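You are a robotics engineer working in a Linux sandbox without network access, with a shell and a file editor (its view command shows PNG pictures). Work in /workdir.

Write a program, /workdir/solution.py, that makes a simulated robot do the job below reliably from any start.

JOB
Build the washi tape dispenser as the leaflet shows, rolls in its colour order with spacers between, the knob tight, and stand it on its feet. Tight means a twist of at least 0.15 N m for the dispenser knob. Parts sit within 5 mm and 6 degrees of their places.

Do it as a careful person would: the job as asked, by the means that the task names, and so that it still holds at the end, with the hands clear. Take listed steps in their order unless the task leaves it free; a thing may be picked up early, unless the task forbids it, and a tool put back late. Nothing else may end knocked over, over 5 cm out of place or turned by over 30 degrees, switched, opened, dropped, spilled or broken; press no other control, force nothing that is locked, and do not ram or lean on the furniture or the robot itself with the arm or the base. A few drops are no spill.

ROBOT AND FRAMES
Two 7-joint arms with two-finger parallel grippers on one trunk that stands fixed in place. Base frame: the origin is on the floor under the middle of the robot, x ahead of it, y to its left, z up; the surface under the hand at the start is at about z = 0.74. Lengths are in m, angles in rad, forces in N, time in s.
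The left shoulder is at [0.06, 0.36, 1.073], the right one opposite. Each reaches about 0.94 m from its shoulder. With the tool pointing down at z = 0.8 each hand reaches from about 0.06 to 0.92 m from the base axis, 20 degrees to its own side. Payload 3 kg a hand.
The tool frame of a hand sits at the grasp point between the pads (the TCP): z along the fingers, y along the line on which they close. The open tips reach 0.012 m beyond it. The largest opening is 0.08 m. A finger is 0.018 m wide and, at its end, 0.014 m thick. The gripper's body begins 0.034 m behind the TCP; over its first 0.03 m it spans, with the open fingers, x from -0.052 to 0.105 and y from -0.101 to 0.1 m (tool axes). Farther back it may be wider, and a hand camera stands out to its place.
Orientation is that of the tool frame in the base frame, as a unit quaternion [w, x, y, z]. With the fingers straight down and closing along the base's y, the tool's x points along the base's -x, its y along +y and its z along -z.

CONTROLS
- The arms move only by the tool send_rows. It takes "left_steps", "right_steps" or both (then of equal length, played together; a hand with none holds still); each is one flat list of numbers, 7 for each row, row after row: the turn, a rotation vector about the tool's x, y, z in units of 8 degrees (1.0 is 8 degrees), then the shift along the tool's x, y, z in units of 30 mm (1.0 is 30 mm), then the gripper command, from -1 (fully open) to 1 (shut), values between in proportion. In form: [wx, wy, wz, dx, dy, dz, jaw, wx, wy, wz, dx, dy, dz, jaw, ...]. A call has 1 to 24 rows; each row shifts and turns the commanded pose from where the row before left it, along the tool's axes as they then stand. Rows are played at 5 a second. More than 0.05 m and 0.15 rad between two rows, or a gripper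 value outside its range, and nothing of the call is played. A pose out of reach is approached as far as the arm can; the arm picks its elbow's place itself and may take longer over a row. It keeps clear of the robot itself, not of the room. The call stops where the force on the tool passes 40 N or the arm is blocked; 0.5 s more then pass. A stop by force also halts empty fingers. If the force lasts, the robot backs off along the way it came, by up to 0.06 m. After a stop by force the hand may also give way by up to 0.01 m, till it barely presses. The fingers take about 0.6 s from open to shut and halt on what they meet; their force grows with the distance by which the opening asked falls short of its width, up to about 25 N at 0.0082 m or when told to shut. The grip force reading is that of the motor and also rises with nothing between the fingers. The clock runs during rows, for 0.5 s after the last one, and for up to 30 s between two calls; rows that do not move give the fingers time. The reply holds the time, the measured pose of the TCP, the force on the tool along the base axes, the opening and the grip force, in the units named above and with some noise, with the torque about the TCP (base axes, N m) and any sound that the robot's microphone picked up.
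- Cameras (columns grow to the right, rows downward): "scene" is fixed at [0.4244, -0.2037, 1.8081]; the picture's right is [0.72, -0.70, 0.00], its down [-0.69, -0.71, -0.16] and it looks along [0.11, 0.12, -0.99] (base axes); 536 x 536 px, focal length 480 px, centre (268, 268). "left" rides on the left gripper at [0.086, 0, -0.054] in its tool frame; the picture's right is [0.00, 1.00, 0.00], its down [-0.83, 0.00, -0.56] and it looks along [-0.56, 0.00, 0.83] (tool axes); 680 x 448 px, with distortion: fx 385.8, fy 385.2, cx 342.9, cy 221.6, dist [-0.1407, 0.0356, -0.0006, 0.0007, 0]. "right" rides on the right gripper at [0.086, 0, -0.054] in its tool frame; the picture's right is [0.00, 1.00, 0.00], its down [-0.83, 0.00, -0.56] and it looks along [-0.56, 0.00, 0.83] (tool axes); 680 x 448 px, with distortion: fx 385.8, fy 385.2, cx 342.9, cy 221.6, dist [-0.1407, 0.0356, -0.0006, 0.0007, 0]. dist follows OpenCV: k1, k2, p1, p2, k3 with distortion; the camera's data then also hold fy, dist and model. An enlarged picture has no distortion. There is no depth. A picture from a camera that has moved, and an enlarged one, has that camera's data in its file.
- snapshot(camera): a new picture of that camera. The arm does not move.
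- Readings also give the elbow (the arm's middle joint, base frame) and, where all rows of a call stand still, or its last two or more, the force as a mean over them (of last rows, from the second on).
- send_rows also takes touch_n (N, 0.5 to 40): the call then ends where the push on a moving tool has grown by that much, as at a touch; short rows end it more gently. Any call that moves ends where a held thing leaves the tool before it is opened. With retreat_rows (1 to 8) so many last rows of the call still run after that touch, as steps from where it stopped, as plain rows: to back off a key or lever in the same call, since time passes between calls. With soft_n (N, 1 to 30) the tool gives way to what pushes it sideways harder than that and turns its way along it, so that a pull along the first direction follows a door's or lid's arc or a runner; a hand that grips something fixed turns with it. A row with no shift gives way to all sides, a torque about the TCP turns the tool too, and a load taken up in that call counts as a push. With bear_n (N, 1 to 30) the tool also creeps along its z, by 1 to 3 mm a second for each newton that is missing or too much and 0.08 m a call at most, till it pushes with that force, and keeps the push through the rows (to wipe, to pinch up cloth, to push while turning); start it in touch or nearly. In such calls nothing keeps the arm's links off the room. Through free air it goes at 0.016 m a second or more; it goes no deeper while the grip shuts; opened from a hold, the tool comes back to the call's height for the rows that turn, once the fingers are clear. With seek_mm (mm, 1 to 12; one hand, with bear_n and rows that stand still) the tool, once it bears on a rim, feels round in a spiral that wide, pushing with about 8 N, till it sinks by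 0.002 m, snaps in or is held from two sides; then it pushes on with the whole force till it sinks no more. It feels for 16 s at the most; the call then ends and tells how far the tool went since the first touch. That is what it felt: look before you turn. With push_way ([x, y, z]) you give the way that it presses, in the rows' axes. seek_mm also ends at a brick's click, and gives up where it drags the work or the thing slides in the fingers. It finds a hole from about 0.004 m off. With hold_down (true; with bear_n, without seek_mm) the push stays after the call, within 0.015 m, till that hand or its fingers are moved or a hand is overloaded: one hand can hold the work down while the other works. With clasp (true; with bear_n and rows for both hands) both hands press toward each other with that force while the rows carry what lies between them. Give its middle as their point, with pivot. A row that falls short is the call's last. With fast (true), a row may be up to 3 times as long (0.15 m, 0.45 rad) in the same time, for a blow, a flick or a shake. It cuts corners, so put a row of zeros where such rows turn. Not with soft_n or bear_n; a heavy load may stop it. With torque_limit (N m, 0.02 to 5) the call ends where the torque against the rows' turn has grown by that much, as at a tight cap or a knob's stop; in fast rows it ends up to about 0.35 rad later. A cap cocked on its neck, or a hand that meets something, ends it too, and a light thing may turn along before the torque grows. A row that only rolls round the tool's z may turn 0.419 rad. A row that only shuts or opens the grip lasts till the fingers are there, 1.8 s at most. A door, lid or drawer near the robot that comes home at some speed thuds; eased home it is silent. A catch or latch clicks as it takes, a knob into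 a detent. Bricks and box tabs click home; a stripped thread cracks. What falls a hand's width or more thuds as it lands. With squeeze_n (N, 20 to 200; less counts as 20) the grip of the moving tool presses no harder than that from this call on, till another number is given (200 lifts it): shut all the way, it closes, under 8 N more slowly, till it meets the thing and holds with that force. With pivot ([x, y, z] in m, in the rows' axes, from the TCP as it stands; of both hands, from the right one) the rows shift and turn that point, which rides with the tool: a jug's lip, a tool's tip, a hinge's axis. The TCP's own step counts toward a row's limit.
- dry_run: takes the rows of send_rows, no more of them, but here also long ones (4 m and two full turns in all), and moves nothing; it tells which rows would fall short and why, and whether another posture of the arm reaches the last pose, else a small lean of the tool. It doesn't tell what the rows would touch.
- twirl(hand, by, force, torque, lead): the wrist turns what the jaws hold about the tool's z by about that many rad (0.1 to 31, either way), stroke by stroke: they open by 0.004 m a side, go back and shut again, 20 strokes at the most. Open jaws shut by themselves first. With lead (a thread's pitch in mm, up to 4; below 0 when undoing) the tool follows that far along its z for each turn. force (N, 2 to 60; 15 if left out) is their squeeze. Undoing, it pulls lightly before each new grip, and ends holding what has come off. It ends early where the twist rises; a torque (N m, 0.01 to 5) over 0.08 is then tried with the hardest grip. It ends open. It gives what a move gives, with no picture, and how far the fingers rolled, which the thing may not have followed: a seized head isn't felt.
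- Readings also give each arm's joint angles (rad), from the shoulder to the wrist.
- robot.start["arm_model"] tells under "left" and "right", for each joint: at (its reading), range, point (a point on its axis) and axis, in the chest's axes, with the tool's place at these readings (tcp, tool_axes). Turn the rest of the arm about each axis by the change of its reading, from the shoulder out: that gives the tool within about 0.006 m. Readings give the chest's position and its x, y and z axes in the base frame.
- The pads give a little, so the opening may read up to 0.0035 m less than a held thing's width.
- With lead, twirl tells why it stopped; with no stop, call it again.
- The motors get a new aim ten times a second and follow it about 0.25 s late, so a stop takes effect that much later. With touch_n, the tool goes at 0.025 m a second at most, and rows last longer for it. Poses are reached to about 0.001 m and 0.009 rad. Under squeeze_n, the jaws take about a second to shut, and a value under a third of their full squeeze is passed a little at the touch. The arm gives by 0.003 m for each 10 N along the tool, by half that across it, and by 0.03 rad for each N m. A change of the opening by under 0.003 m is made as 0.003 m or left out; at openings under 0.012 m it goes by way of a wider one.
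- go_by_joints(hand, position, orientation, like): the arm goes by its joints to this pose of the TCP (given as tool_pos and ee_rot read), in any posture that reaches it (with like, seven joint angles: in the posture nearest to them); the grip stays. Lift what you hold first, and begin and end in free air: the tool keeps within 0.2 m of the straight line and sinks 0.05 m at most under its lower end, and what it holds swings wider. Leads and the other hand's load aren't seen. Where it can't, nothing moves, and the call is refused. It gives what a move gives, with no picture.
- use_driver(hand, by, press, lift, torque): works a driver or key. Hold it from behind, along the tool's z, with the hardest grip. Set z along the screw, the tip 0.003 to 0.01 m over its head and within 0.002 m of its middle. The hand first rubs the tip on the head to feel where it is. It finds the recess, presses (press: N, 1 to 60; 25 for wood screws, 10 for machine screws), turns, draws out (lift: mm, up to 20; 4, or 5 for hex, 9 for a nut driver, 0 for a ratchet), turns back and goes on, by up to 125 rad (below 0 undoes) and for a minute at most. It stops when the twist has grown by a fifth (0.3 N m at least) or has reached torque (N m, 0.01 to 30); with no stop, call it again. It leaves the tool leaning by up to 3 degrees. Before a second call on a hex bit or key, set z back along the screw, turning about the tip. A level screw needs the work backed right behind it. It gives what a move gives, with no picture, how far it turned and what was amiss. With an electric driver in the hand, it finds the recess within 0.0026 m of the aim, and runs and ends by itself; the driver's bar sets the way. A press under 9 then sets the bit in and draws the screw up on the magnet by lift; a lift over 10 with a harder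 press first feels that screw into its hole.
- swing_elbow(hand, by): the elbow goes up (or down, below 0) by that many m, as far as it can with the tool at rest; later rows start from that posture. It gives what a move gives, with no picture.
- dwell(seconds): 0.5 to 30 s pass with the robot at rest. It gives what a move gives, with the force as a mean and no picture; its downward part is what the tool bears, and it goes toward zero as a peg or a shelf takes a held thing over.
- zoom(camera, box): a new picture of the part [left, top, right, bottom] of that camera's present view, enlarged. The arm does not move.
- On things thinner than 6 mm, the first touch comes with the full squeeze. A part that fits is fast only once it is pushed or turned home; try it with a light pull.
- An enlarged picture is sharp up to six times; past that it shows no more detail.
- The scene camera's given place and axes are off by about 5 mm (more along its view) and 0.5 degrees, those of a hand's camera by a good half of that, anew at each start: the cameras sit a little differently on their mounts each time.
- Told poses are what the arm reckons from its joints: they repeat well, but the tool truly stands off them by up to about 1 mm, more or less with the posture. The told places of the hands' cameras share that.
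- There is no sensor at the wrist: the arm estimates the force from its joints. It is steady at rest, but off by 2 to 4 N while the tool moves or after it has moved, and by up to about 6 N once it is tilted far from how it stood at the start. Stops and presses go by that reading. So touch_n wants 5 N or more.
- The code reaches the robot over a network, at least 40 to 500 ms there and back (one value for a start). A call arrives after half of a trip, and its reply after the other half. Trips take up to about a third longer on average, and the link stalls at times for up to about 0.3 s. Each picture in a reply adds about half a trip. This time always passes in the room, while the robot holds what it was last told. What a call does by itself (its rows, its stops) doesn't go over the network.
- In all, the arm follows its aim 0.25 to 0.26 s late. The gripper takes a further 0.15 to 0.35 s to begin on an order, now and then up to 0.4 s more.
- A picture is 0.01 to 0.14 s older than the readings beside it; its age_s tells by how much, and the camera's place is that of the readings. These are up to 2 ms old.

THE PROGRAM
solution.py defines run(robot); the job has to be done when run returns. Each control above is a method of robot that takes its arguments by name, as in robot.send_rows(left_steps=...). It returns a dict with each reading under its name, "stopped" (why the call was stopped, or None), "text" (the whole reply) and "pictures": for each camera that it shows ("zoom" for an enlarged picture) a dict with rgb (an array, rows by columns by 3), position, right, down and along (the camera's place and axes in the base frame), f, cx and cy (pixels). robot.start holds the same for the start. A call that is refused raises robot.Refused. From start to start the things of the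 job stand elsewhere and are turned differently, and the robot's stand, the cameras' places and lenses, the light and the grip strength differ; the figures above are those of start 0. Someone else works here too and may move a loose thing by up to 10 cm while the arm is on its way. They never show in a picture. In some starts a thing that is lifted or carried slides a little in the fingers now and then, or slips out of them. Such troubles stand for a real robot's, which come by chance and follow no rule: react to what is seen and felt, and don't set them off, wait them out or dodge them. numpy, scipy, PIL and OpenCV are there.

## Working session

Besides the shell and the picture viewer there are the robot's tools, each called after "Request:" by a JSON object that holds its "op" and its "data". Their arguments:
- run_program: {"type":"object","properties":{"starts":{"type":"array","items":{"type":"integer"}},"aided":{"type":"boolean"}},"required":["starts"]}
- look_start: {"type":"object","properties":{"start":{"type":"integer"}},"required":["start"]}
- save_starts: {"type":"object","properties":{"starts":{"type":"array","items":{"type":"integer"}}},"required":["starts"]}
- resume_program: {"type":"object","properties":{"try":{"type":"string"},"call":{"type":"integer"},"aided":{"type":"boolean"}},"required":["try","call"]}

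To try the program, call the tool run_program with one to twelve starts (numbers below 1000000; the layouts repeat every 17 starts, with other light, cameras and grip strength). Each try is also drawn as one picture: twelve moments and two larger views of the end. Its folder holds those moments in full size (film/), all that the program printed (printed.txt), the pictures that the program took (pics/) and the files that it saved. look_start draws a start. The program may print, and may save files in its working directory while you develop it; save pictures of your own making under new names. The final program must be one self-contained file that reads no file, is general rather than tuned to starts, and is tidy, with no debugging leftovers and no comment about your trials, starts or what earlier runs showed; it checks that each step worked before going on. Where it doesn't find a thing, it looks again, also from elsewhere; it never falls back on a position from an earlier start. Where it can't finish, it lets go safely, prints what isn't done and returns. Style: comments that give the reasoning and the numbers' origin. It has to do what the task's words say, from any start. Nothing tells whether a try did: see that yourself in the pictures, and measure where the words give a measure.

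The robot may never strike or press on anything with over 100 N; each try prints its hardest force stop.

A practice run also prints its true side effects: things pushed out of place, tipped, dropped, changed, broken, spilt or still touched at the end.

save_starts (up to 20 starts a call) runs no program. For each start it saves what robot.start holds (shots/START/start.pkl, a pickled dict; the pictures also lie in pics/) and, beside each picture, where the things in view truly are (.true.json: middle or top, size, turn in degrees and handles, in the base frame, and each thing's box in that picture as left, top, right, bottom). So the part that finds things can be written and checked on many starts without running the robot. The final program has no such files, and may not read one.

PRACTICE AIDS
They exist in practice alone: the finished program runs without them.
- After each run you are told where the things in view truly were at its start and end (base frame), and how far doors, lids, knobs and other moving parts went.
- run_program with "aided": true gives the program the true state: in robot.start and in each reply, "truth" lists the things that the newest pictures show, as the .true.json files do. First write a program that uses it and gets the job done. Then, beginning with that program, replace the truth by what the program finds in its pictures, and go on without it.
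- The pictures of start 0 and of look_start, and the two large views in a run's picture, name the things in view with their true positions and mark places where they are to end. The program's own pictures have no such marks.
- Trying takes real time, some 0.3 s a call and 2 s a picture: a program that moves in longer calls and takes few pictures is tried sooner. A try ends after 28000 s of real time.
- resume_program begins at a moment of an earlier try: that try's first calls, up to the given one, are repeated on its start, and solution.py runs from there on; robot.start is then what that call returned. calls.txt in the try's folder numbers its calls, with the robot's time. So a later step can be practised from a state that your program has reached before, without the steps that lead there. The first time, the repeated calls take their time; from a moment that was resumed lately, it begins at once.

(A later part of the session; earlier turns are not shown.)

```bash
cd /workdir && wc -l src/* && cat mk.sh && cat src/a_geometry.py src/b_shapes.py
```

```text
  127 src/a_geometry.py
  194 src/b_shapes.py
  335 src/c_vision.py
  238 src/d_arm.py
  931 src/e_job.py
   93 src/z_dev.py
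 1918 total
#!/bin/bash
# mk.sh final | mk.sh [try call]
cd /workdir
if [ "$1" = final ]; then cat src/[a-y]_*.py > solution.py
else cat src/[a-z]_*.py > solution.py; [ -n "$1" ] && echo "REPLAY = ('$1', $2)" >> solution.py; fi
python -c "import ast;ast.parse(open('solution.py').read())" && wc -l solution.py
"""Builds the washi tape dispenser axle up, tightens its knob and stands it on its feet.

Every part is found by fitting its known outline to the pictures of the hand cameras. Before a
part goes on, both the part in the fingers and its seat are measured with the same camera, so
that slides in the grip, moved things and most of the arm's own error drop out.
"""
import contextlib
import copy
import functools
import itertools

import cv2
import numpy as np
from scipy.optimize import least_squares
from scipy.spatial.transform import Rotation

MM = 0.001
DEG = np.pi / 180
UP = np.array([0.0, 0.0, 1.0])
TABLE = 0.74  # given with the job


class Failure(Exception):
    """A step cannot be completed."""


class Retry(Exception):
    """One attempt at a step has come to nothing; things have to be looked at anew."""


# ---------------------------------------------------------------------------------- geometry

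def frame(position=(0, 0, 0), rotation=np.eye(3)):
    pose = np.eye(4)
    pose[:3, :3], pose[:3, 3] = rotation, position
    return pose


def rotation_by(vector):
    return Rotation.from_rotvec(np.asarray(vector, float)).as_matrix()


def rotation_vector(rotation):
    return Rotation.from_matrix(rotation).as_rotvec()


def inverse(pose):
    return frame(-pose[:3, :3].T @ pose[:3, 3], pose[:3, :3].T)


def apply(pose, points):
    return np.asarray(points) @ pose[:3, :3].T + pose[:3, 3]


def nudge(six):
    """The pose for a shift (first three numbers) and a rotation vector (last three)."""
    return frame(six[:3], rotation_by(six[3:]))


def offset(start, goal):
    """The six numbers that nudge one pose onto another."""
    step = inverse(start) @ goal
    return np.r_[step[:3, 3], rotation_vector(step[:3, :3])]


def upright(position, yaw=0.0):
    return frame(position, rotation_by(UP * yaw))


def standing(pose):
    """The pose on the table under this one."""
    return upright([*pose[:2, 3], TABLE], bearing(pose[:3, 0]))


def raised(pose, height):
    return frame(UP * height) @ pose


def turned(pose, point, vector):
    """The pose after a turn by a rotation vector about a point, both in the base frame."""
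    return frame(point, rotation_by(vector)) @ frame(-np.asarray(point)) @ pose


def level(angle):
    return np.array([np.cos(angle), np.sin(angle), 0.0])


def bearing(vector):
    return np.arctan2(vector[1], vector[0])


def wrap(angle):
    return (angle + np.pi) % (2 * np.pi) - np.pi


def span(a, b):
    """Distance on the table between two points."""
    return np.hypot(a[0] - b[0], a[1] - b[1])


def turn_onto(a, b):
    """The shortest rotation vector that takes the direction a to b."""
    axis = np.cross(a, b)
    sine = np.linalg.norm(axis)
    return axis / max(sine, 1e-9) * np.arctan2(sine, a @ b)


def discrepancy(a, b):
    """How far two poses differ (m); a turn counts by what it does at 0.1 m."""
    return (np.linalg.norm(a[:3, 3] - b[:3, 3])
            + 0.1 * np.linalg.norm(rotation_vector(a[:3, :3].T @ b[:3, :3])))


def tilt_of(pose):
    return np.arccos(np.clip(pose[2, 2], -1, 1))


def pointing_down(heading, lean=0.0, roll=0.0):
    """Tool axes with the camera looking toward the heading; lean swings the tips that way."""
    return (rotation_by(UP * heading) @ rotation_by([0, -lean, 0]) @ rotation_by([roll, 0, 0])
            @ np.diag([-1.0, 1.0, -1.0]))


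def heading_of(tool):
    return bearing(tool[:3, 1]) - np.pi / 2


# ------------------------------------------------------------------------------------ shapes

def circle(radius, centre=(0, 0)):
    """Points (m) and outward normals of a circle given in mm."""
    angles = np.linspace(0, 2 * np.pi, int(np.clip(3 * radius, 14, 56)), endpoint=False)
    normals = np.column_stack([np.cos(angles), np.sin(angles), 0 * angles])
    return (radius * normals + [*centre, 0]) * MM, normals


def polygon(corners):
    """Points (m) and outward normals along an outline given anticlockwise in mm."""
    corners = np.column_stack([corners, np.zeros(len(corners))])
    points, normals = [], []
    for a, b in zip(corners, np.roll(corners, -1, axis=0)):
        length = np.linalg.norm(b - a)
        clear = min(0.3, 4 / length)  # the real corners are rounded
        for share in np.linspace(clear, 1 - clear, int(np.clip(length / 3, 2, 40))):
            points.append((a + share * (b - a)) * MM)
            normals.append(np.cross(b - a, UP) / length)
    return np.array(points), np.array(normals)


class Solid:
    """A convex prism along z, in mm: round for a radius, else with the given corners.

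    A chamfer is a prism of its smaller radius; only the rim at its free end is a real edge.
    Faint holes have the same colour on both sides of their rim.
    """

    def __init__(self, outline, low, high, colour=None, holes=(), faint=(), chamfer=None):
        self.radius = outline * MM if np.isscalar(outline) else None
        self.centre = np.zeros(3)
        self.rim, self.normals = circle(outline) if self.radius else polygon(outline)
        self.low, self.high, self.colour, self.chamfer = low * MM, high * MM, colour, chamfer
        self.holes, self.sure_holes = [circle(*hole) for hole in (*holes, *faint)], len(holes)
        sides = np.unique(self.normals.round(6), axis=0, return_index=True)[1]
        self.planes = np.vstack([self.normals[sides], UP, -UP])
        self.limits = np.r_[(self.rim * self.normals).sum(1)[sides], self.high, -self.low]

    def shifted(self, shift):
        other, flat = copy.copy(self), shift * [1, 1, 0]
        other.centre, other.rim = self.centre + flat, self.rim + flat
        other.low, other.high = self.low + shift[2], self.high + shift[2]
        other.holes = [(points + flat, normals) for points, normals in self.holes]
        other.limits = self.limits + self.planes @ shift
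        return other

    def hides(self, points, eye, margin):
        """Which points' lines of sight pass through this solid, grown by the margin."""
        rate = (eye - points) @ self.planes.T + 1e-12
        crossing = (self.limits + margin - points @ self.planes.T) / rate
        return np.where(rate < 0, crossing, 0).max(1) < np.where(rate > 0, crossing, 1).min(1)

    def caps(self, eye):
        """The height of each end and whether its face is turned to the eye."""
        caps = {"low": (self.low, eye[2] < self.low), "high": (self.high, eye[2] > self.high)}
        return [caps[self.chamfer]] if self.chamfer else caps.values()

    def edges(self, eye, creases):
        """Yields the edges that the eye sees: points, directions and the way out of the solid.
        A crease, between an end and a wall that are both in sight, shows only in some light."""
        across = ((eye - self.rim) * self.normals).sum(1)
        # The wall has to look 8 mrad (3 pixels) high, or its two edges run together.
        distinct = (self.high - self.low) * across > 0.008 * np.sum((eye - UP * self.high) ** 2)
        for height, open_to_view in self.caps(eye):
            keep = ((across > 0) != open_to_view) | ((across > 0) & bool(self.chamfer))
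            keep |= distinct & open_to_view & creases
            yield self.rim[keep] + UP * height, np.cross(UP, self.normals[keep]), self.normals[keep]
            if open_to_view:
                for points, normals in self.holes[:None if creases else self.sure_holes]:
                    yield points + UP * height, np.cross(UP, normals), -normals
        if self.radius and not self.chamfer:
            count = int(np.clip((self.high - self.low) / (2 * MM), 1, 40))
            axis = self.centre + UP * np.linspace(self.low, self.high, count + 2)[1:-1, None]
            opening = np.arccos(self.radius / max(span(eye, self.centre), self.radius))
            for side in (-opening, opening):
                outward = np.tile(level(bearing(eye - self.centre) + side), (count, 1))
                yield axis + self.radius * outward, np.tile(UP, (count, 1)), outward

    def paint(self, eye):
        """Points that show the colour: near the rim of an open end and on the facing wall."""
        wall = self.rim[self.normals @ level(bearing(eye - self.centre)) > 0.7][::2]
        face = 0.88 * self.rim[::2] + 0.12 * self.centre
        count = int(np.clip((self.high - self.low) / (7 * MM), 0, 8))
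        points = [wall + UP * z for z in np.linspace(self.low, self.high, count + 2)[1:-1]]
        points += [face + UP * z for z, open_to_view in self.caps(eye) if open_to_view]
        return np.vstack(points + [wall[:0]])


class Shape:
    """A rigid thing. Its solids are fitted to pictures; its covers only hide them.

    middle is the point (mm) about which searches turn it. core holds points round that middle
    which show its colour whichever way the thing is turned on the table.
    """

    def __init__(self, solids, covers=(), middle=(0, 0, 0), core=None):
        self.solids, self.covers = list(solids), list(covers)
        self.middle, self.core = np.array(middle) * MM, core
        colours = {solid.colour for solid in self.solids} - {None}
        self.colour = colours.pop() if len(colours) == 1 else None
        self.coaxial = [solid for solid in self.solids if solid.radius and not solid.centre.any()]
        self.round = self.coaxial == self.solids
        self.cloud = np.vstack([solid.rim + UP * height for solid in self.solids
                                for height in np.linspace(solid.low, solid.high, 4)])

    def unhidden(self, points, eye):
        return ~(hidden(points, eye, self.solids, -0.4 * MM) | hidden(points, eye, self.covers, MM))

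    def edges(self, pose, eye, sure):
        """The edges in sight; if sure, only those that part one colour from another."""
        eye, pieces = apply(inverse(pose), eye), []
        for solid in self.solids:
            alike = [other for other in self.solids
                     if sure and other is not solid and other.colour == solid.colour]
            for piece in solid.edges(eye, creases=not sure):
                backed = hidden(piece[0], 2 * piece[0] - eye, alike, -0.4 * MM)
                pieces.append([part[~backed] for part in piece])
        points, *vectors = (np.vstack(part) for part in zip(*pieces))
        keep = self.unhidden(points, eye)
        return apply(pose, points[keep]), *(vector[keep] @ pose[:3, :3].T for vector in vectors)

    def paint(self, pose, eye):
        """The colours in sight, each with the points that should show it."""
        eye = apply(inverse(pose), eye)
        for colour in {solid.colour for solid in self.solids} - {None}:
            points = np.vstack([s.paint(eye) for s in self.solids if s.colour == colour])
            yield colour, apply(pose, points[self.unhidden(points, eye)])

    def behind(self, covers):
        return Shape(self.solids, self.covers + covers, self.middle / MM, self.core)


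def shifted(solids, shift):
    return [solid.shifted(shift) for solid in solids]


def hidden(points, eye, solids, margin):
    """Which points lie behind any of the solids."""
    result = np.zeros(len(points), bool)
    for solid in solids:
        result |= solid.hides(points, eye, margin)
    return result


def ring_core(radius, height):
    return circle(radius)[0][::4] + UP * height * MM


def rod_core(low, high):
    return np.linspace(low, high, 8)[:, None] * UP * MM


# All sizes are in mm and were measured on the parts in calibrated pictures. A part's frame has
# its origin under its own axis. On both plates x points away from the rail, y away from the foot.
PLATE = [(-57, -30), (32, -30), (28, 6.2), (26.5, 12.2), (23.2, 17.9), (18.2, 22.4),
         (12.2, 25.1), (6.1, 26), (-20, 26), (-57, 2)]
FOOT = 30 * MM  # from the axle to the plates' flat edge
RAIL_HOLE = (-44, -8)
BASE = Solid(PLATE, 0.4, 8.6, "wood", holes=[(5, RAIL_HOLE)])  # 9 thick, with eased edges
COLUMN = Solid(14.45, 9, 114, "wood")
AXLE_TOP = [Solid(12.45, 114, 116, "wood", chamfer="high"),
            Solid(6, 116, 123.4, "wood"), Solid(4.85, 123.4, 124.9, "wood", chamfer="high"),
            Solid(3, 124.9, 134.6), Solid(2, 134.6, 135.8, chamfer="high")]
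AXLE_HEIGHT = 136 * MM
AXLE = Shape([COLUMN, BASE, *AXLE_TOP], core=rod_core(25, 105))
# The leaflet's order, from the base plate up.
COLOUR_ORDER = ("pink", "orange", "yellow", "green", "blue", "purple")
# The two circles on a roll's face are the edges of its white core.
ROLLS = {colour: Shape([Solid(22.05, 0, 15, colour, holes=[(16.65,)], faint=[(15.2,)])],
                       middle=(0, 0, 7.5), core=ring_core(19, 15)) for colour in COLOUR_ORDER}
SPACER = Shape([Solid(25, 0, 3, "white", holes=[(15.15,)])],
               middle=(0, 0, 1.5), core=ring_core(20, 3))
RAIL = Shape([Solid(6.5, 8, 115, "teal"),
              Solid(4.2, 1.2, 8, "teal"), Solid(3, 0, 1.2, "teal", chamfer="low"),
              Solid(4.2, 115, 121.8, "teal"), Solid(3, 121.8, 123, "teal", chamfer="high")],
             middle=(0, 0, 61.5), core=rod_core(50, 105))
SIDE = Shape([Solid(PLATE, 0.3, 8.8, "wood", holes=[(6.75,), (5, RAIL_HOLE)])],
             middle=(-10, -2, 4.5), core=ring_core(21, 9) + [-10 * MM, -2 * MM, 0])
KNOB = Shape([Solid(14.55, 1.7, 15.5, "pink"), Solid(12.2, 15.5, 18.3, "pink", chamfer="high")],
             middle=(0, 0, 9), core=np.vstack([ring_core(5, 18), ring_core(11, 18)]))
TRAY_HALF, TRAY_FLOOR, PEDESTAL = 135 * MM, 4 * MM, 12 * MM
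TRAY = Shape([Solid([(-135, -135), (135, -135), (135, 135), (-135, 135)], 0, 12)])
TRAY_RIM = Shape([Solid([(-h, -h), (h, -h), (h, h), (-h, h)], 0, 12) for h in (124, 129, 134)])
# The rail's block and the spacers' pedestals, with heights from the table.
STANDS = {RAIL: Shape([Solid(19, 0, 35)]), SPACER: Shape([Solid(20, 0, 12)])}
RAIL_IN_BLOCK = RAIL.behind(shifted(STANDS[RAIL].solids, -8 * MM * UP))

# Hue and its half width in degrees, then the least and greatest saturation, after white balance.
COLOURS = {"pink": (333, 25, 0.25, 1), "orange": (24, 11, 0.5, 1), "yellow": (48, 11, 0.42, 1),
           "green": (135, 27, 0.27, 1), "blue": (213, 17, 0.3, 1), "purple": (272, 24, 0.2, 1),
           "teal": (179, 17, 0.3, 1), "wood": (31, 14, 0.22, 0.72), "white": (0, 180, 0, 0.2)}
```

```bash
cd /workdir && cat src/d_arm.py && cat src/z_dev.py
```

```text
# -------------------------------------------------------------------------------------- arms

ROW_TURN, ROW_SHIFT, FULL_OPENING = 8 * DEG, 0.03, 0.08  # units of send_rows
FINGERTIP = 12 * MM  # beyond the grasp point
CLEAR = TABLE + 0.19  # grasp point in transit: a held roll passes 40 mm over the axle's stud
STRIDE, PAUSE = 0.035, np.zeros(6)  # the longest row, and one that stands still
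TOUCH = 10.0  # N; the force estimate is off by up to 6 N


def picture_axes(picture):
    """The camera's axes, made exactly square again after their rounding."""
    axes = np.array([picture["right"], picture["down"], picture["along"]]).T
    return Rotation.from_matrix(axes).as_matrix()


class Arm:
    """One arm with its gripper and camera. tool is the measured pose, aim the commanded one."""

    def __init__(self, robot, side):
        self.robot, self.side = robot, side
        self.outward = 1 if side == "left" else -1
        model = robot.start["arm_model"][side]
        self.shoulder = np.add(robot.start["chest position"], model["point"][0])
        self.note(robot.start)
        self.aim, self.gap = self.tool.copy(), FULL_OPENING
        self.lens = robot.start["pictures"][side]
        self.told_mount = inverse(self.tool) @ frame(self.lens["position"], picture_axes(self.lens))
        self.mount = self.told_mount
        # The near-white tablecloth fills the brighter part of the picture above the fingers.
        pixels = self.lens["rgb"][:300].reshape(-1, 3).astype(float)
        brightness = pixels.sum(1)
        self.gains = 200 / np.median(pixels[brightness >= np.percentile(brightness, 70)], axis=0)
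        self.first_view = self.view(self.lens)
        self.part, self.held = None, None  # what the fingers hold, and its pose in the tool frame
        self.rest = None  # the pose in which that can be put down again

    def note(self, reply):
        w, x, y, z = reply[self.side + "_ee_rot"]
        axes = Rotation.from_quat([x, y, z, w]).as_matrix()
        self.tool = frame(reply[self.side + "_tool_pos"], axes)
        self.opening = reply[self.side + "_opening"]
        self.push = reply[self.side + "_ft_force"][2]
        self.wrist = reply[self.side + "_joint angles"][6]

    # Reach

    def azimuth(self, point):
        return bearing(point - self.shoulder)

    def spare_reach(self, tool):
        """By how much the wrist stays within the stretched arm (lengths from arm_model)."""
        flange = tool[:3, 3] - 0.207 * tool[:3, 2] - self.shoulder
        along = flange @ tool[:3, 2]
        return 0.719 - np.hypot(along, np.linalg.norm(flange - along * tool[:3, 2]) - 0.088)

    def twist(self, tool):
        """The heading against the line from the shoulder. It is about the angle of the last
        joint, whose range is -209 to 119 deg."""
        twist = wrap(heading_of(tool) - self.azimuth(tool[:3, 3])) * self.outward
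        return wrap(twist + 45 * DEG) - 45 * DEG

    def spin_to(self, goal):
        """The turn about the vertical on the way to a goal; the short way round might lead
        through the wrist's stop."""
        twist = self.wrist + wrap(self.twist(self.aim) - self.wrist)
        swing = wrap(self.azimuth(goal[:3, 3]) - self.azimuth(self.aim[:3, 3]))
        return swing + (self.twist(goal) - twist) * self.outward

    def can_take(self, tool):
        return self.spare_reach(tool) > 4 * MM and -195 * DEG < self.twist(tool) < 116 * DEG

    def leaning(self, point, heading):
        """The tool pointing down at a point, leaning outward no more than the reach demands."""
        outward = level(self.azimuth(point))
        for lean in np.arange(0, 26) * DEG:
            tool = frame(point, rotation_by(np.cross(outward, UP) * lean) @ pointing_down(heading))
            if self.spare_reach(tool) > 14 * MM:
                break
        return tool

    def looking_at(self, point, distance, heading, roll=0.0):
        """The tool pose that puts a point in the middle of the picture."""
        axes = pointing_down(heading, roll=roll)
        return frame(point - axes @ apply(self.mount, [0, 0, distance]), axes)

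    # Motion

    @staticmethod
    def rows(start, goal, step, spin=0.0):
        """Rows along a straight line, of which spin is a turn about the vertical."""
        shift = goal[:3, 3] - start[:3, 3]
        tilt = rotation_vector(start[:3, :3].T @ rotation_by(-UP * spin) @ goal[:3, :3])
        count = max(np.linalg.norm(shift) / step, (abs(spin) + np.linalg.norm(tilt)) / 0.14, 1)
        poses = [frame(start[:3, 3] + shift * share,
                       rotation_by(UP * spin * share) @ start[:3, :3] @ rotation_by(tilt * share))
                 for share in np.linspace(0, 1, int(np.ceil(count)) + 1)]
        return [offset(a, b) for a, b in zip(poses, poses[1:])]

    def play(self, rows, **options):
        """Plays rows of shifts (m) and turns (rad). Returns whether nothing stopped them."""
        jaw = 1 - 2 * self.gap / FULL_OPENING
        for first in range(0, len(rows), 24):
            batch = rows[first:first + 24]
            steps = [float(value) for row in batch
                     for value in (*row[3:] / ROW_TURN, *row[:3] / ROW_SHIFT, jaw)]
            reply = self.robot.send_rows(**{self.side + "_steps": steps}, **options)
            self.note(reply)
            if reply["stopped"] or "out of reach" in reply["text"]:
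                on_line = "row's line" in reply["text"]
                self.aim = self.as_far_as_got(batch) if on_line else self.tool.copy()
                return False
            for row in batch:
                self.aim = self.aim @ nudge(row)
        return True

    def as_far_as_got(self, rows):
        """The pose on the rows' way that is nearest to the tool; a touch leaves the aim there."""
        start, way = self.aim, []
        for row in rows:
            way += [start @ nudge(row * share) for share in np.linspace(0, 1, 20)]
            start = way[-1]
        return min(way, key=lambda pose: discrepancy(pose, self.tool))

    def move(self, *poses, step=STRIDE, **options):
        """Goes through the poses in straight lines. Returns whether nothing stopped it."""
        rows = []
        for start, goal in zip((self.aim, *poses), poses):
            # The arm lags by a row, so it would cut a corner without a pause.
            rows += [PAUSE] * bool(rows) + self.rows(start, goal, step)
        return self.play(rows, **options)

    def travel(self, goal):
        """Up to a clear height, across and down to the goal."""
        start, end = (raised(pose, max(0, self.clear_height() - pose[2, 3]))
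                      for pose in (self.aim, goal))
        rows = self.rows(start, end, STRIDE, self.spin_to(goal))
        if start[2, 3] > self.aim[2, 3]:
            rows = self.rows(self.aim, start, STRIDE) + [PAUSE] + rows
        if end[2, 3] > goal[2, 3]:
            rows += [PAUSE] + self.rows(end, goal, STRIDE)
        if not self.play(rows):
            raise Retry("the arm was stopped on its way")
        # Rows are relative, so errors in the aim would add up. What the tool is off by in free
        # air is such an error, plus about 0.5 mm of friction in the joints.
        if discrepancy(self.tool, goal) > 4 * MM:
            self.aim = self.tool.copy()
            self.move(goal)
        else:
            self.aim = self.aim @ nudge(offset(self.aim, self.tool) / 2)

    def clear_height(self):
        """The height at which the hand and what it holds pass 20 mm over the axle's stud."""
        overhang = apply(self.held, self.part.shape.cloud)[:, 2].max() if self.part else 0
        return max(CLEAR, TABLE + AXLE_HEIGHT + 0.02 + overhang)

    def rise(self):
        if self.aim[2, 3] < self.clear_height():
            self.move(raised(self.aim, self.clear_height() - self.aim[2, 3]), step=0.02)

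    def feel(self, goal, step=4 * MM):
        """Moves slowly and stops at a touch. Returns whether the goal was reached."""
        return self.move(goal, step=step, touch_n=TOUCH)

    def correct(self, goal, point, tolerance):
        """Takes out the arm's lag of up to 1 mm at a point that rides with the tool. Small steps
        overshoot as the joints break loose, so each one takes out only a share."""
        for share in (0.7, 0.5, 0.5, 0.3, 0.3, 0.3):
            error = point - apply(self.tool @ inverse(goal), point)
            if np.hypot(*error[:2]) < tolerance:
                break
            self.move(frame(error * share) @ self.aim)

    def open(self, gap):
        self.gap, self.part = min(gap, FULL_OPENING), None
        self.play([PAUSE])

    def close(self, width, force=20):
        """Shuts the fingers. Returns whether they met something of about this width."""
        self.gap = 0.0
        if not self.play([PAUSE], squeeze_n=force):  # tips that scrape the ground trip the stop
            self.play([offset(self.aim, raised(self.aim, 0.5 * MM))] + [PAUSE] * 8)
        return self.grips(width)

    def grips(self, width):
        return -4 * MM < self.opening - width < 2.5 * MM  # the pads give by up to 3.5 mm

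    # Camera

    def fingers(self):
        """Both fingers with their poses in the tool frame: blocks that widen toward the hand."""
        half = self.opening / 2 / MM
        finger = Solid([(half, -34), (half + 60, -34), (half + 15, 12), (half, 12)], -12, 12)
        return [([finger], frame(rotation=np.array([[0, 0, side], [side, 0, 0], [0, 1, 0]])))
                for side in (1, -1)]

    def view(self, picture):
        # The camera's told axes have more digits than the tool's quaternion.
        tool = frame(self.tool[:3, 3], picture_axes(picture) @ self.told_mount[:3, :3].T)
        blockers = [(solids, tool @ pose) for solids, pose in self.fingers()]
        return View(picture, tool, self.mount, self.gains, blockers)

    def look(self, points=None, margin=15 * MM):
        """A picture, enlarged on the given points if that gains detail."""
        if points is not None:
            camera = self.tool @ self.mount
            pixels = project(self.lens, camera, points)
            extent = np.array(self.lens["rgb"].shape[1::-1])
            border = margin * self.lens["f"] / np.linalg.norm(points.mean(0) - camera[:3, 3])
            low, high = np.clip([pixels.min(0) - border, pixels.max(0) + border], 0, extent)
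            size = max(*(high - low) / extent, 0.25) * extent
            if size[0] < 0.9 * extent[0]:
                corner = np.clip((low + high - size) / 2, 0, extent - size)
                box = [int(value) for value in (*corner, *corner + size)]
                return self.view(self.robot.zoom(camera=self.side, box=box)["pictures"]["zoom"])
        return self.view(self.robot.snapshot(camera=self.side)["pictures"][self.side])

    def calibrate(self, sightings, middles):
        """Finds the camera's true mount from rings seen from several sides, and returns the
        error that is left. Each sighting holds a ring's index, the tool's pose and the ring's
        middle in the camera's frame. middles are the rings' rough places, at their known heights.
        """
        def residuals(values):
            mount = self.told_mount @ nudge(values[:6] * MM)
            places = middles + values[6:].reshape(-1, 2) @ np.eye(2, 3) * MM
            errors = []
            for index, tool, seen in sightings:
                expected = apply(inverse(tool @ mount), places[index])
                # Only the direction of a sighting is exact, to about 0.2 mm.
                errors += list((expected - seen * expected[2] / seen[2])[:2] / (0.2 * MM))
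            return np.r_[errors, values[:6] / [3, 3, 3, 5, 5, 5]]  # off by 3 mm and 5 mrad

        values = np.zeros(6 + 2 * len(middles))
        for loss in ("soft_l1", "cauchy"):
            values = least_squares(residuals, values, loss=loss, f_scale=2.0).x
        self.mount = self.told_mount @ nudge(values[:6] * MM)
        return np.median(abs(residuals(values)[:-6])) * 0.2 * MM




# ======== development hooks (not part of the final program)
import pickle as _pickle, sys as _sys, time as _time
np.set_printoptions(precision=4, suppress=True, linewidth=200)
class _Recorder:
    """Logs every call; the first calls may come from an earlier log."""
    def __init__(self, robot, replay=None, upto=0):
        self._robot, self._old, self._upto, self.n = robot, replay, upto, 0
        self._file = open("rec.pkl", "wb") if robot is not None else None
        self.Refused = robot.Refused if robot is not None else KeyError
        self.start = self._unpack(replay[0][2]) if replay else robot.start
        self._save("start", {}, self.start); self.truth = {}; self._note(self.start); self.clock = 0
    def _unpack(self, r):
        r = dict(r); r["pictures"] = {k: dict(p, rgb=cv2.imdecode(p["rgb"], 1)) for k, p in r.get("pictures", {}).items()}; return r
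    def _save(self, name, kw, r):
        if self._file:
            r = dict(r); r["pictures"] = {k: dict(p, rgb=cv2.imencode(".png", p["rgb"])[1]) for k, p in (r.get("pictures") or {}).items()}
            _pickle.dump((name, kw, r), self._file); self._file.flush()
    def _note(self, r):
        if r.get("truth"): self.truth = r["truth"]
        self.clock = r.get("clock", getattr(self, "clock", 0))
    def __getattr__(self, name):
        def call(**kw):
            self.n += 1
            if self._old and self.n <= self._upto:
                if self.n >= len(self._old) or self._old[self.n][0] != name and {name, self._old[self.n][0]} != {"zoom", "snapshot"}:
                    raise SystemExit(f"replay ends or diverges at {self.n}: {name}")
                r = self._unpack(self._old[self.n][2])
                if r["pictures"]:
                    p = list(r["pictures"].values())[0]; r["pictures"] = {"zoom" if name == "zoom" else kw["camera"]: p}
            else:
                r = getattr(self._robot, name)(**kw)
            self._save(name, kw, r); self._note(r)
            extra = [l for l in r["text"].split("\n") if not l.startswith(("left_", "right_", "chest", "clock", "stops so far")) and "joints allow" not in l]
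            if name == "send_rows" and extra: print("   !", self.n, extra)
            return r
        return call
def _load(path):
    out = []
    with open(path, "rb") as f:
        while True:
            try: out.append(_pickle.load(f))
            except EOFError: return out
_R = [None]; _FITS = []; _T0 = _time.time()
def _true(point):
    t = min(_R[0].truth, key=lambda t: np.linalg.norm(np.array(t["centre"]) - point), default=None)
    return "" if t is None else f"true {t['name']} d={((point - t['centre']) * 1e3).round(1)} yaw {t['yaw']} tilt {t['tilt']}"
def _wrap(cls, name, after):
    f = getattr(cls, name)
    def g(self, *a, **k):
        r = f(self, *a, **k); print(f"[{_R[0].n} t={_R[0].clock:.0f} w={_time.time()-_T0:.0f}] {name}", after(self, r, *a)); return r
    setattr(cls, name, g)
def _pp(T): return f"{(T[:3, 3] * 1e3).round(1)} yaw {np.degrees(bearing(T[:3, 0])):.1f} tilt {np.degrees(tilt_of(T)):.1f}"
_wrap(Arm, "calibrate", lambda s, r, a, b: f"{s.side} n={len(a)} res {r*1e3:.3f} mount {(s.mount[:3,3]*1e3).round(2)} {(rotation_vector(s.told_mount[:3,:3].T@s.mount[:3,:3])*1e3).round(1)}")
_wrap(Arm, "close", lambda s, r, *a: f"{s.side} {r} {s.opening} F {s.push}")
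_wrap(Arm, "correct", lambda s, r, g, p, t: f"err {((apply(s.tool @ inverse(g), p) - p) * 1e3).round(2)}")
_wrap(Job, "survey", lambda s, r: f"site {s.site} front {s.front:.3f} trays {[_pp(t) for t in s.trays.values()]} missing {[p.name for p in s.parts if p.pose is None]}")
_wrap(Job, "plan_grasp", lambda s, r, a, p: f"{p.name} {_pp(p.pose)} {a.side} gap {r[0]:.4f} turn {np.degrees(r[1]):.0f} {r[2:]} clear {np.array(clearances(s.grasp_pose(a, p, *r[1:]), r[0], s.obstacles(p))) * 1e3}")
_wrap(Job, "spot", lambda s, r, v, p, *a: "None" if r is None else f"{p.name} {_pp(r)} {_true(apply(r, p.shape.middle))}")
_wrap(Job, "choose_site", lambda s, r, *a: f"{r}")
_wrap(Job, "hand_over", lambda s, r, *a: f"{r.side}")
_wrap(Job, "see_axle", lambda s, r, *a: f"{r} {_pp(s.axle)} {_true(apply(s.axle, [-.0125, -.002, .068]))}")
_wrap(Job, "measure_held", lambda s, r, a, *v: f"{((apply(a.held, a.part.shape.middle + UP * .0465 * (a.part.shape is RAIL)) - UP * a.part.above) * 1e3).round(1)} axis {np.degrees(a.held[:2, 2]).round(1)} {_true(apply(r.tool @ a.held, a.part.shape.middle))}")
_wrap(Job, "close_up", lambda s, r, *a: _pp(r))
_wrap(Job, "lower", lambda s, r, a, *x: f"left {r*1e3:.1f} F {a.push}")
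_wrap(Job, "is_seated", lambda s, r, a, p: f"{p.name} {r} ======")
_wrap(Job, "stroke", lambda s, r, a, *x: f"{x} {r} q7 {a.wrist} {_pp(s.axle)} {_true(apply(s.axle, [0, 0, .137]))}")
_wrap(Job, "is_standing", lambda s, r, *x: f"{r}")
_locate = locate
def locate(view, shape, pose, *a, **k):
    fit, q = _locate(view, shape, pose, *a, **k)
    caller = _sys._getframe(1); caller = caller.f_back if caller.f_code.co_name == "locate_resting" else caller
    if _R[0]._robot is None: _FITS.append((_R[0].n, caller.f_code.co_name, view, shape, fit, list(view.blockers)))
    if caller.f_code.co_name not in ("find", "calibrate", "locate_tilted", "fit_fallen"):
        print(f"      fit {caller.f_code.co_name} q={q:.2f} c={view.colour_share(shape, fit)[0]:.2f} moved {((apply(fit, shape.middle) - apply(pose, shape.middle)) * 1e3).round(1)}")
    return fit, q
_fit = Job.fit
SKIP_RINGS = False; ATTEMPTS = 4
Job.fit = lambda s, p: None if SKIP_RINGS and p.is_ring else _fit(s, p)
_run = run
REPLAY = None
def run(robot):
    _R[0] = _Recorder(robot, *((_load(f"/workdir/runs/{REPLAY[0]}/rec.pkl"), REPLAY[1]) if REPLAY else ()))
    import builtins
    log = open("log.txt", "w"); _print = builtins.print
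    def p(*a, **k):
        _print(*a, **k, file=log); log.flush()
        if not str(a[0]).startswith(("[", " ")): _print(f"[{_R[0].n} t={_R[0].clock:.0f}]", *a)
    globals()["print"] = p
    print("wall", _time.strftime("%H:%M:%S"))
    _run(_R[0])
    print("end wall", _time.strftime("%H:%M:%S"))
```

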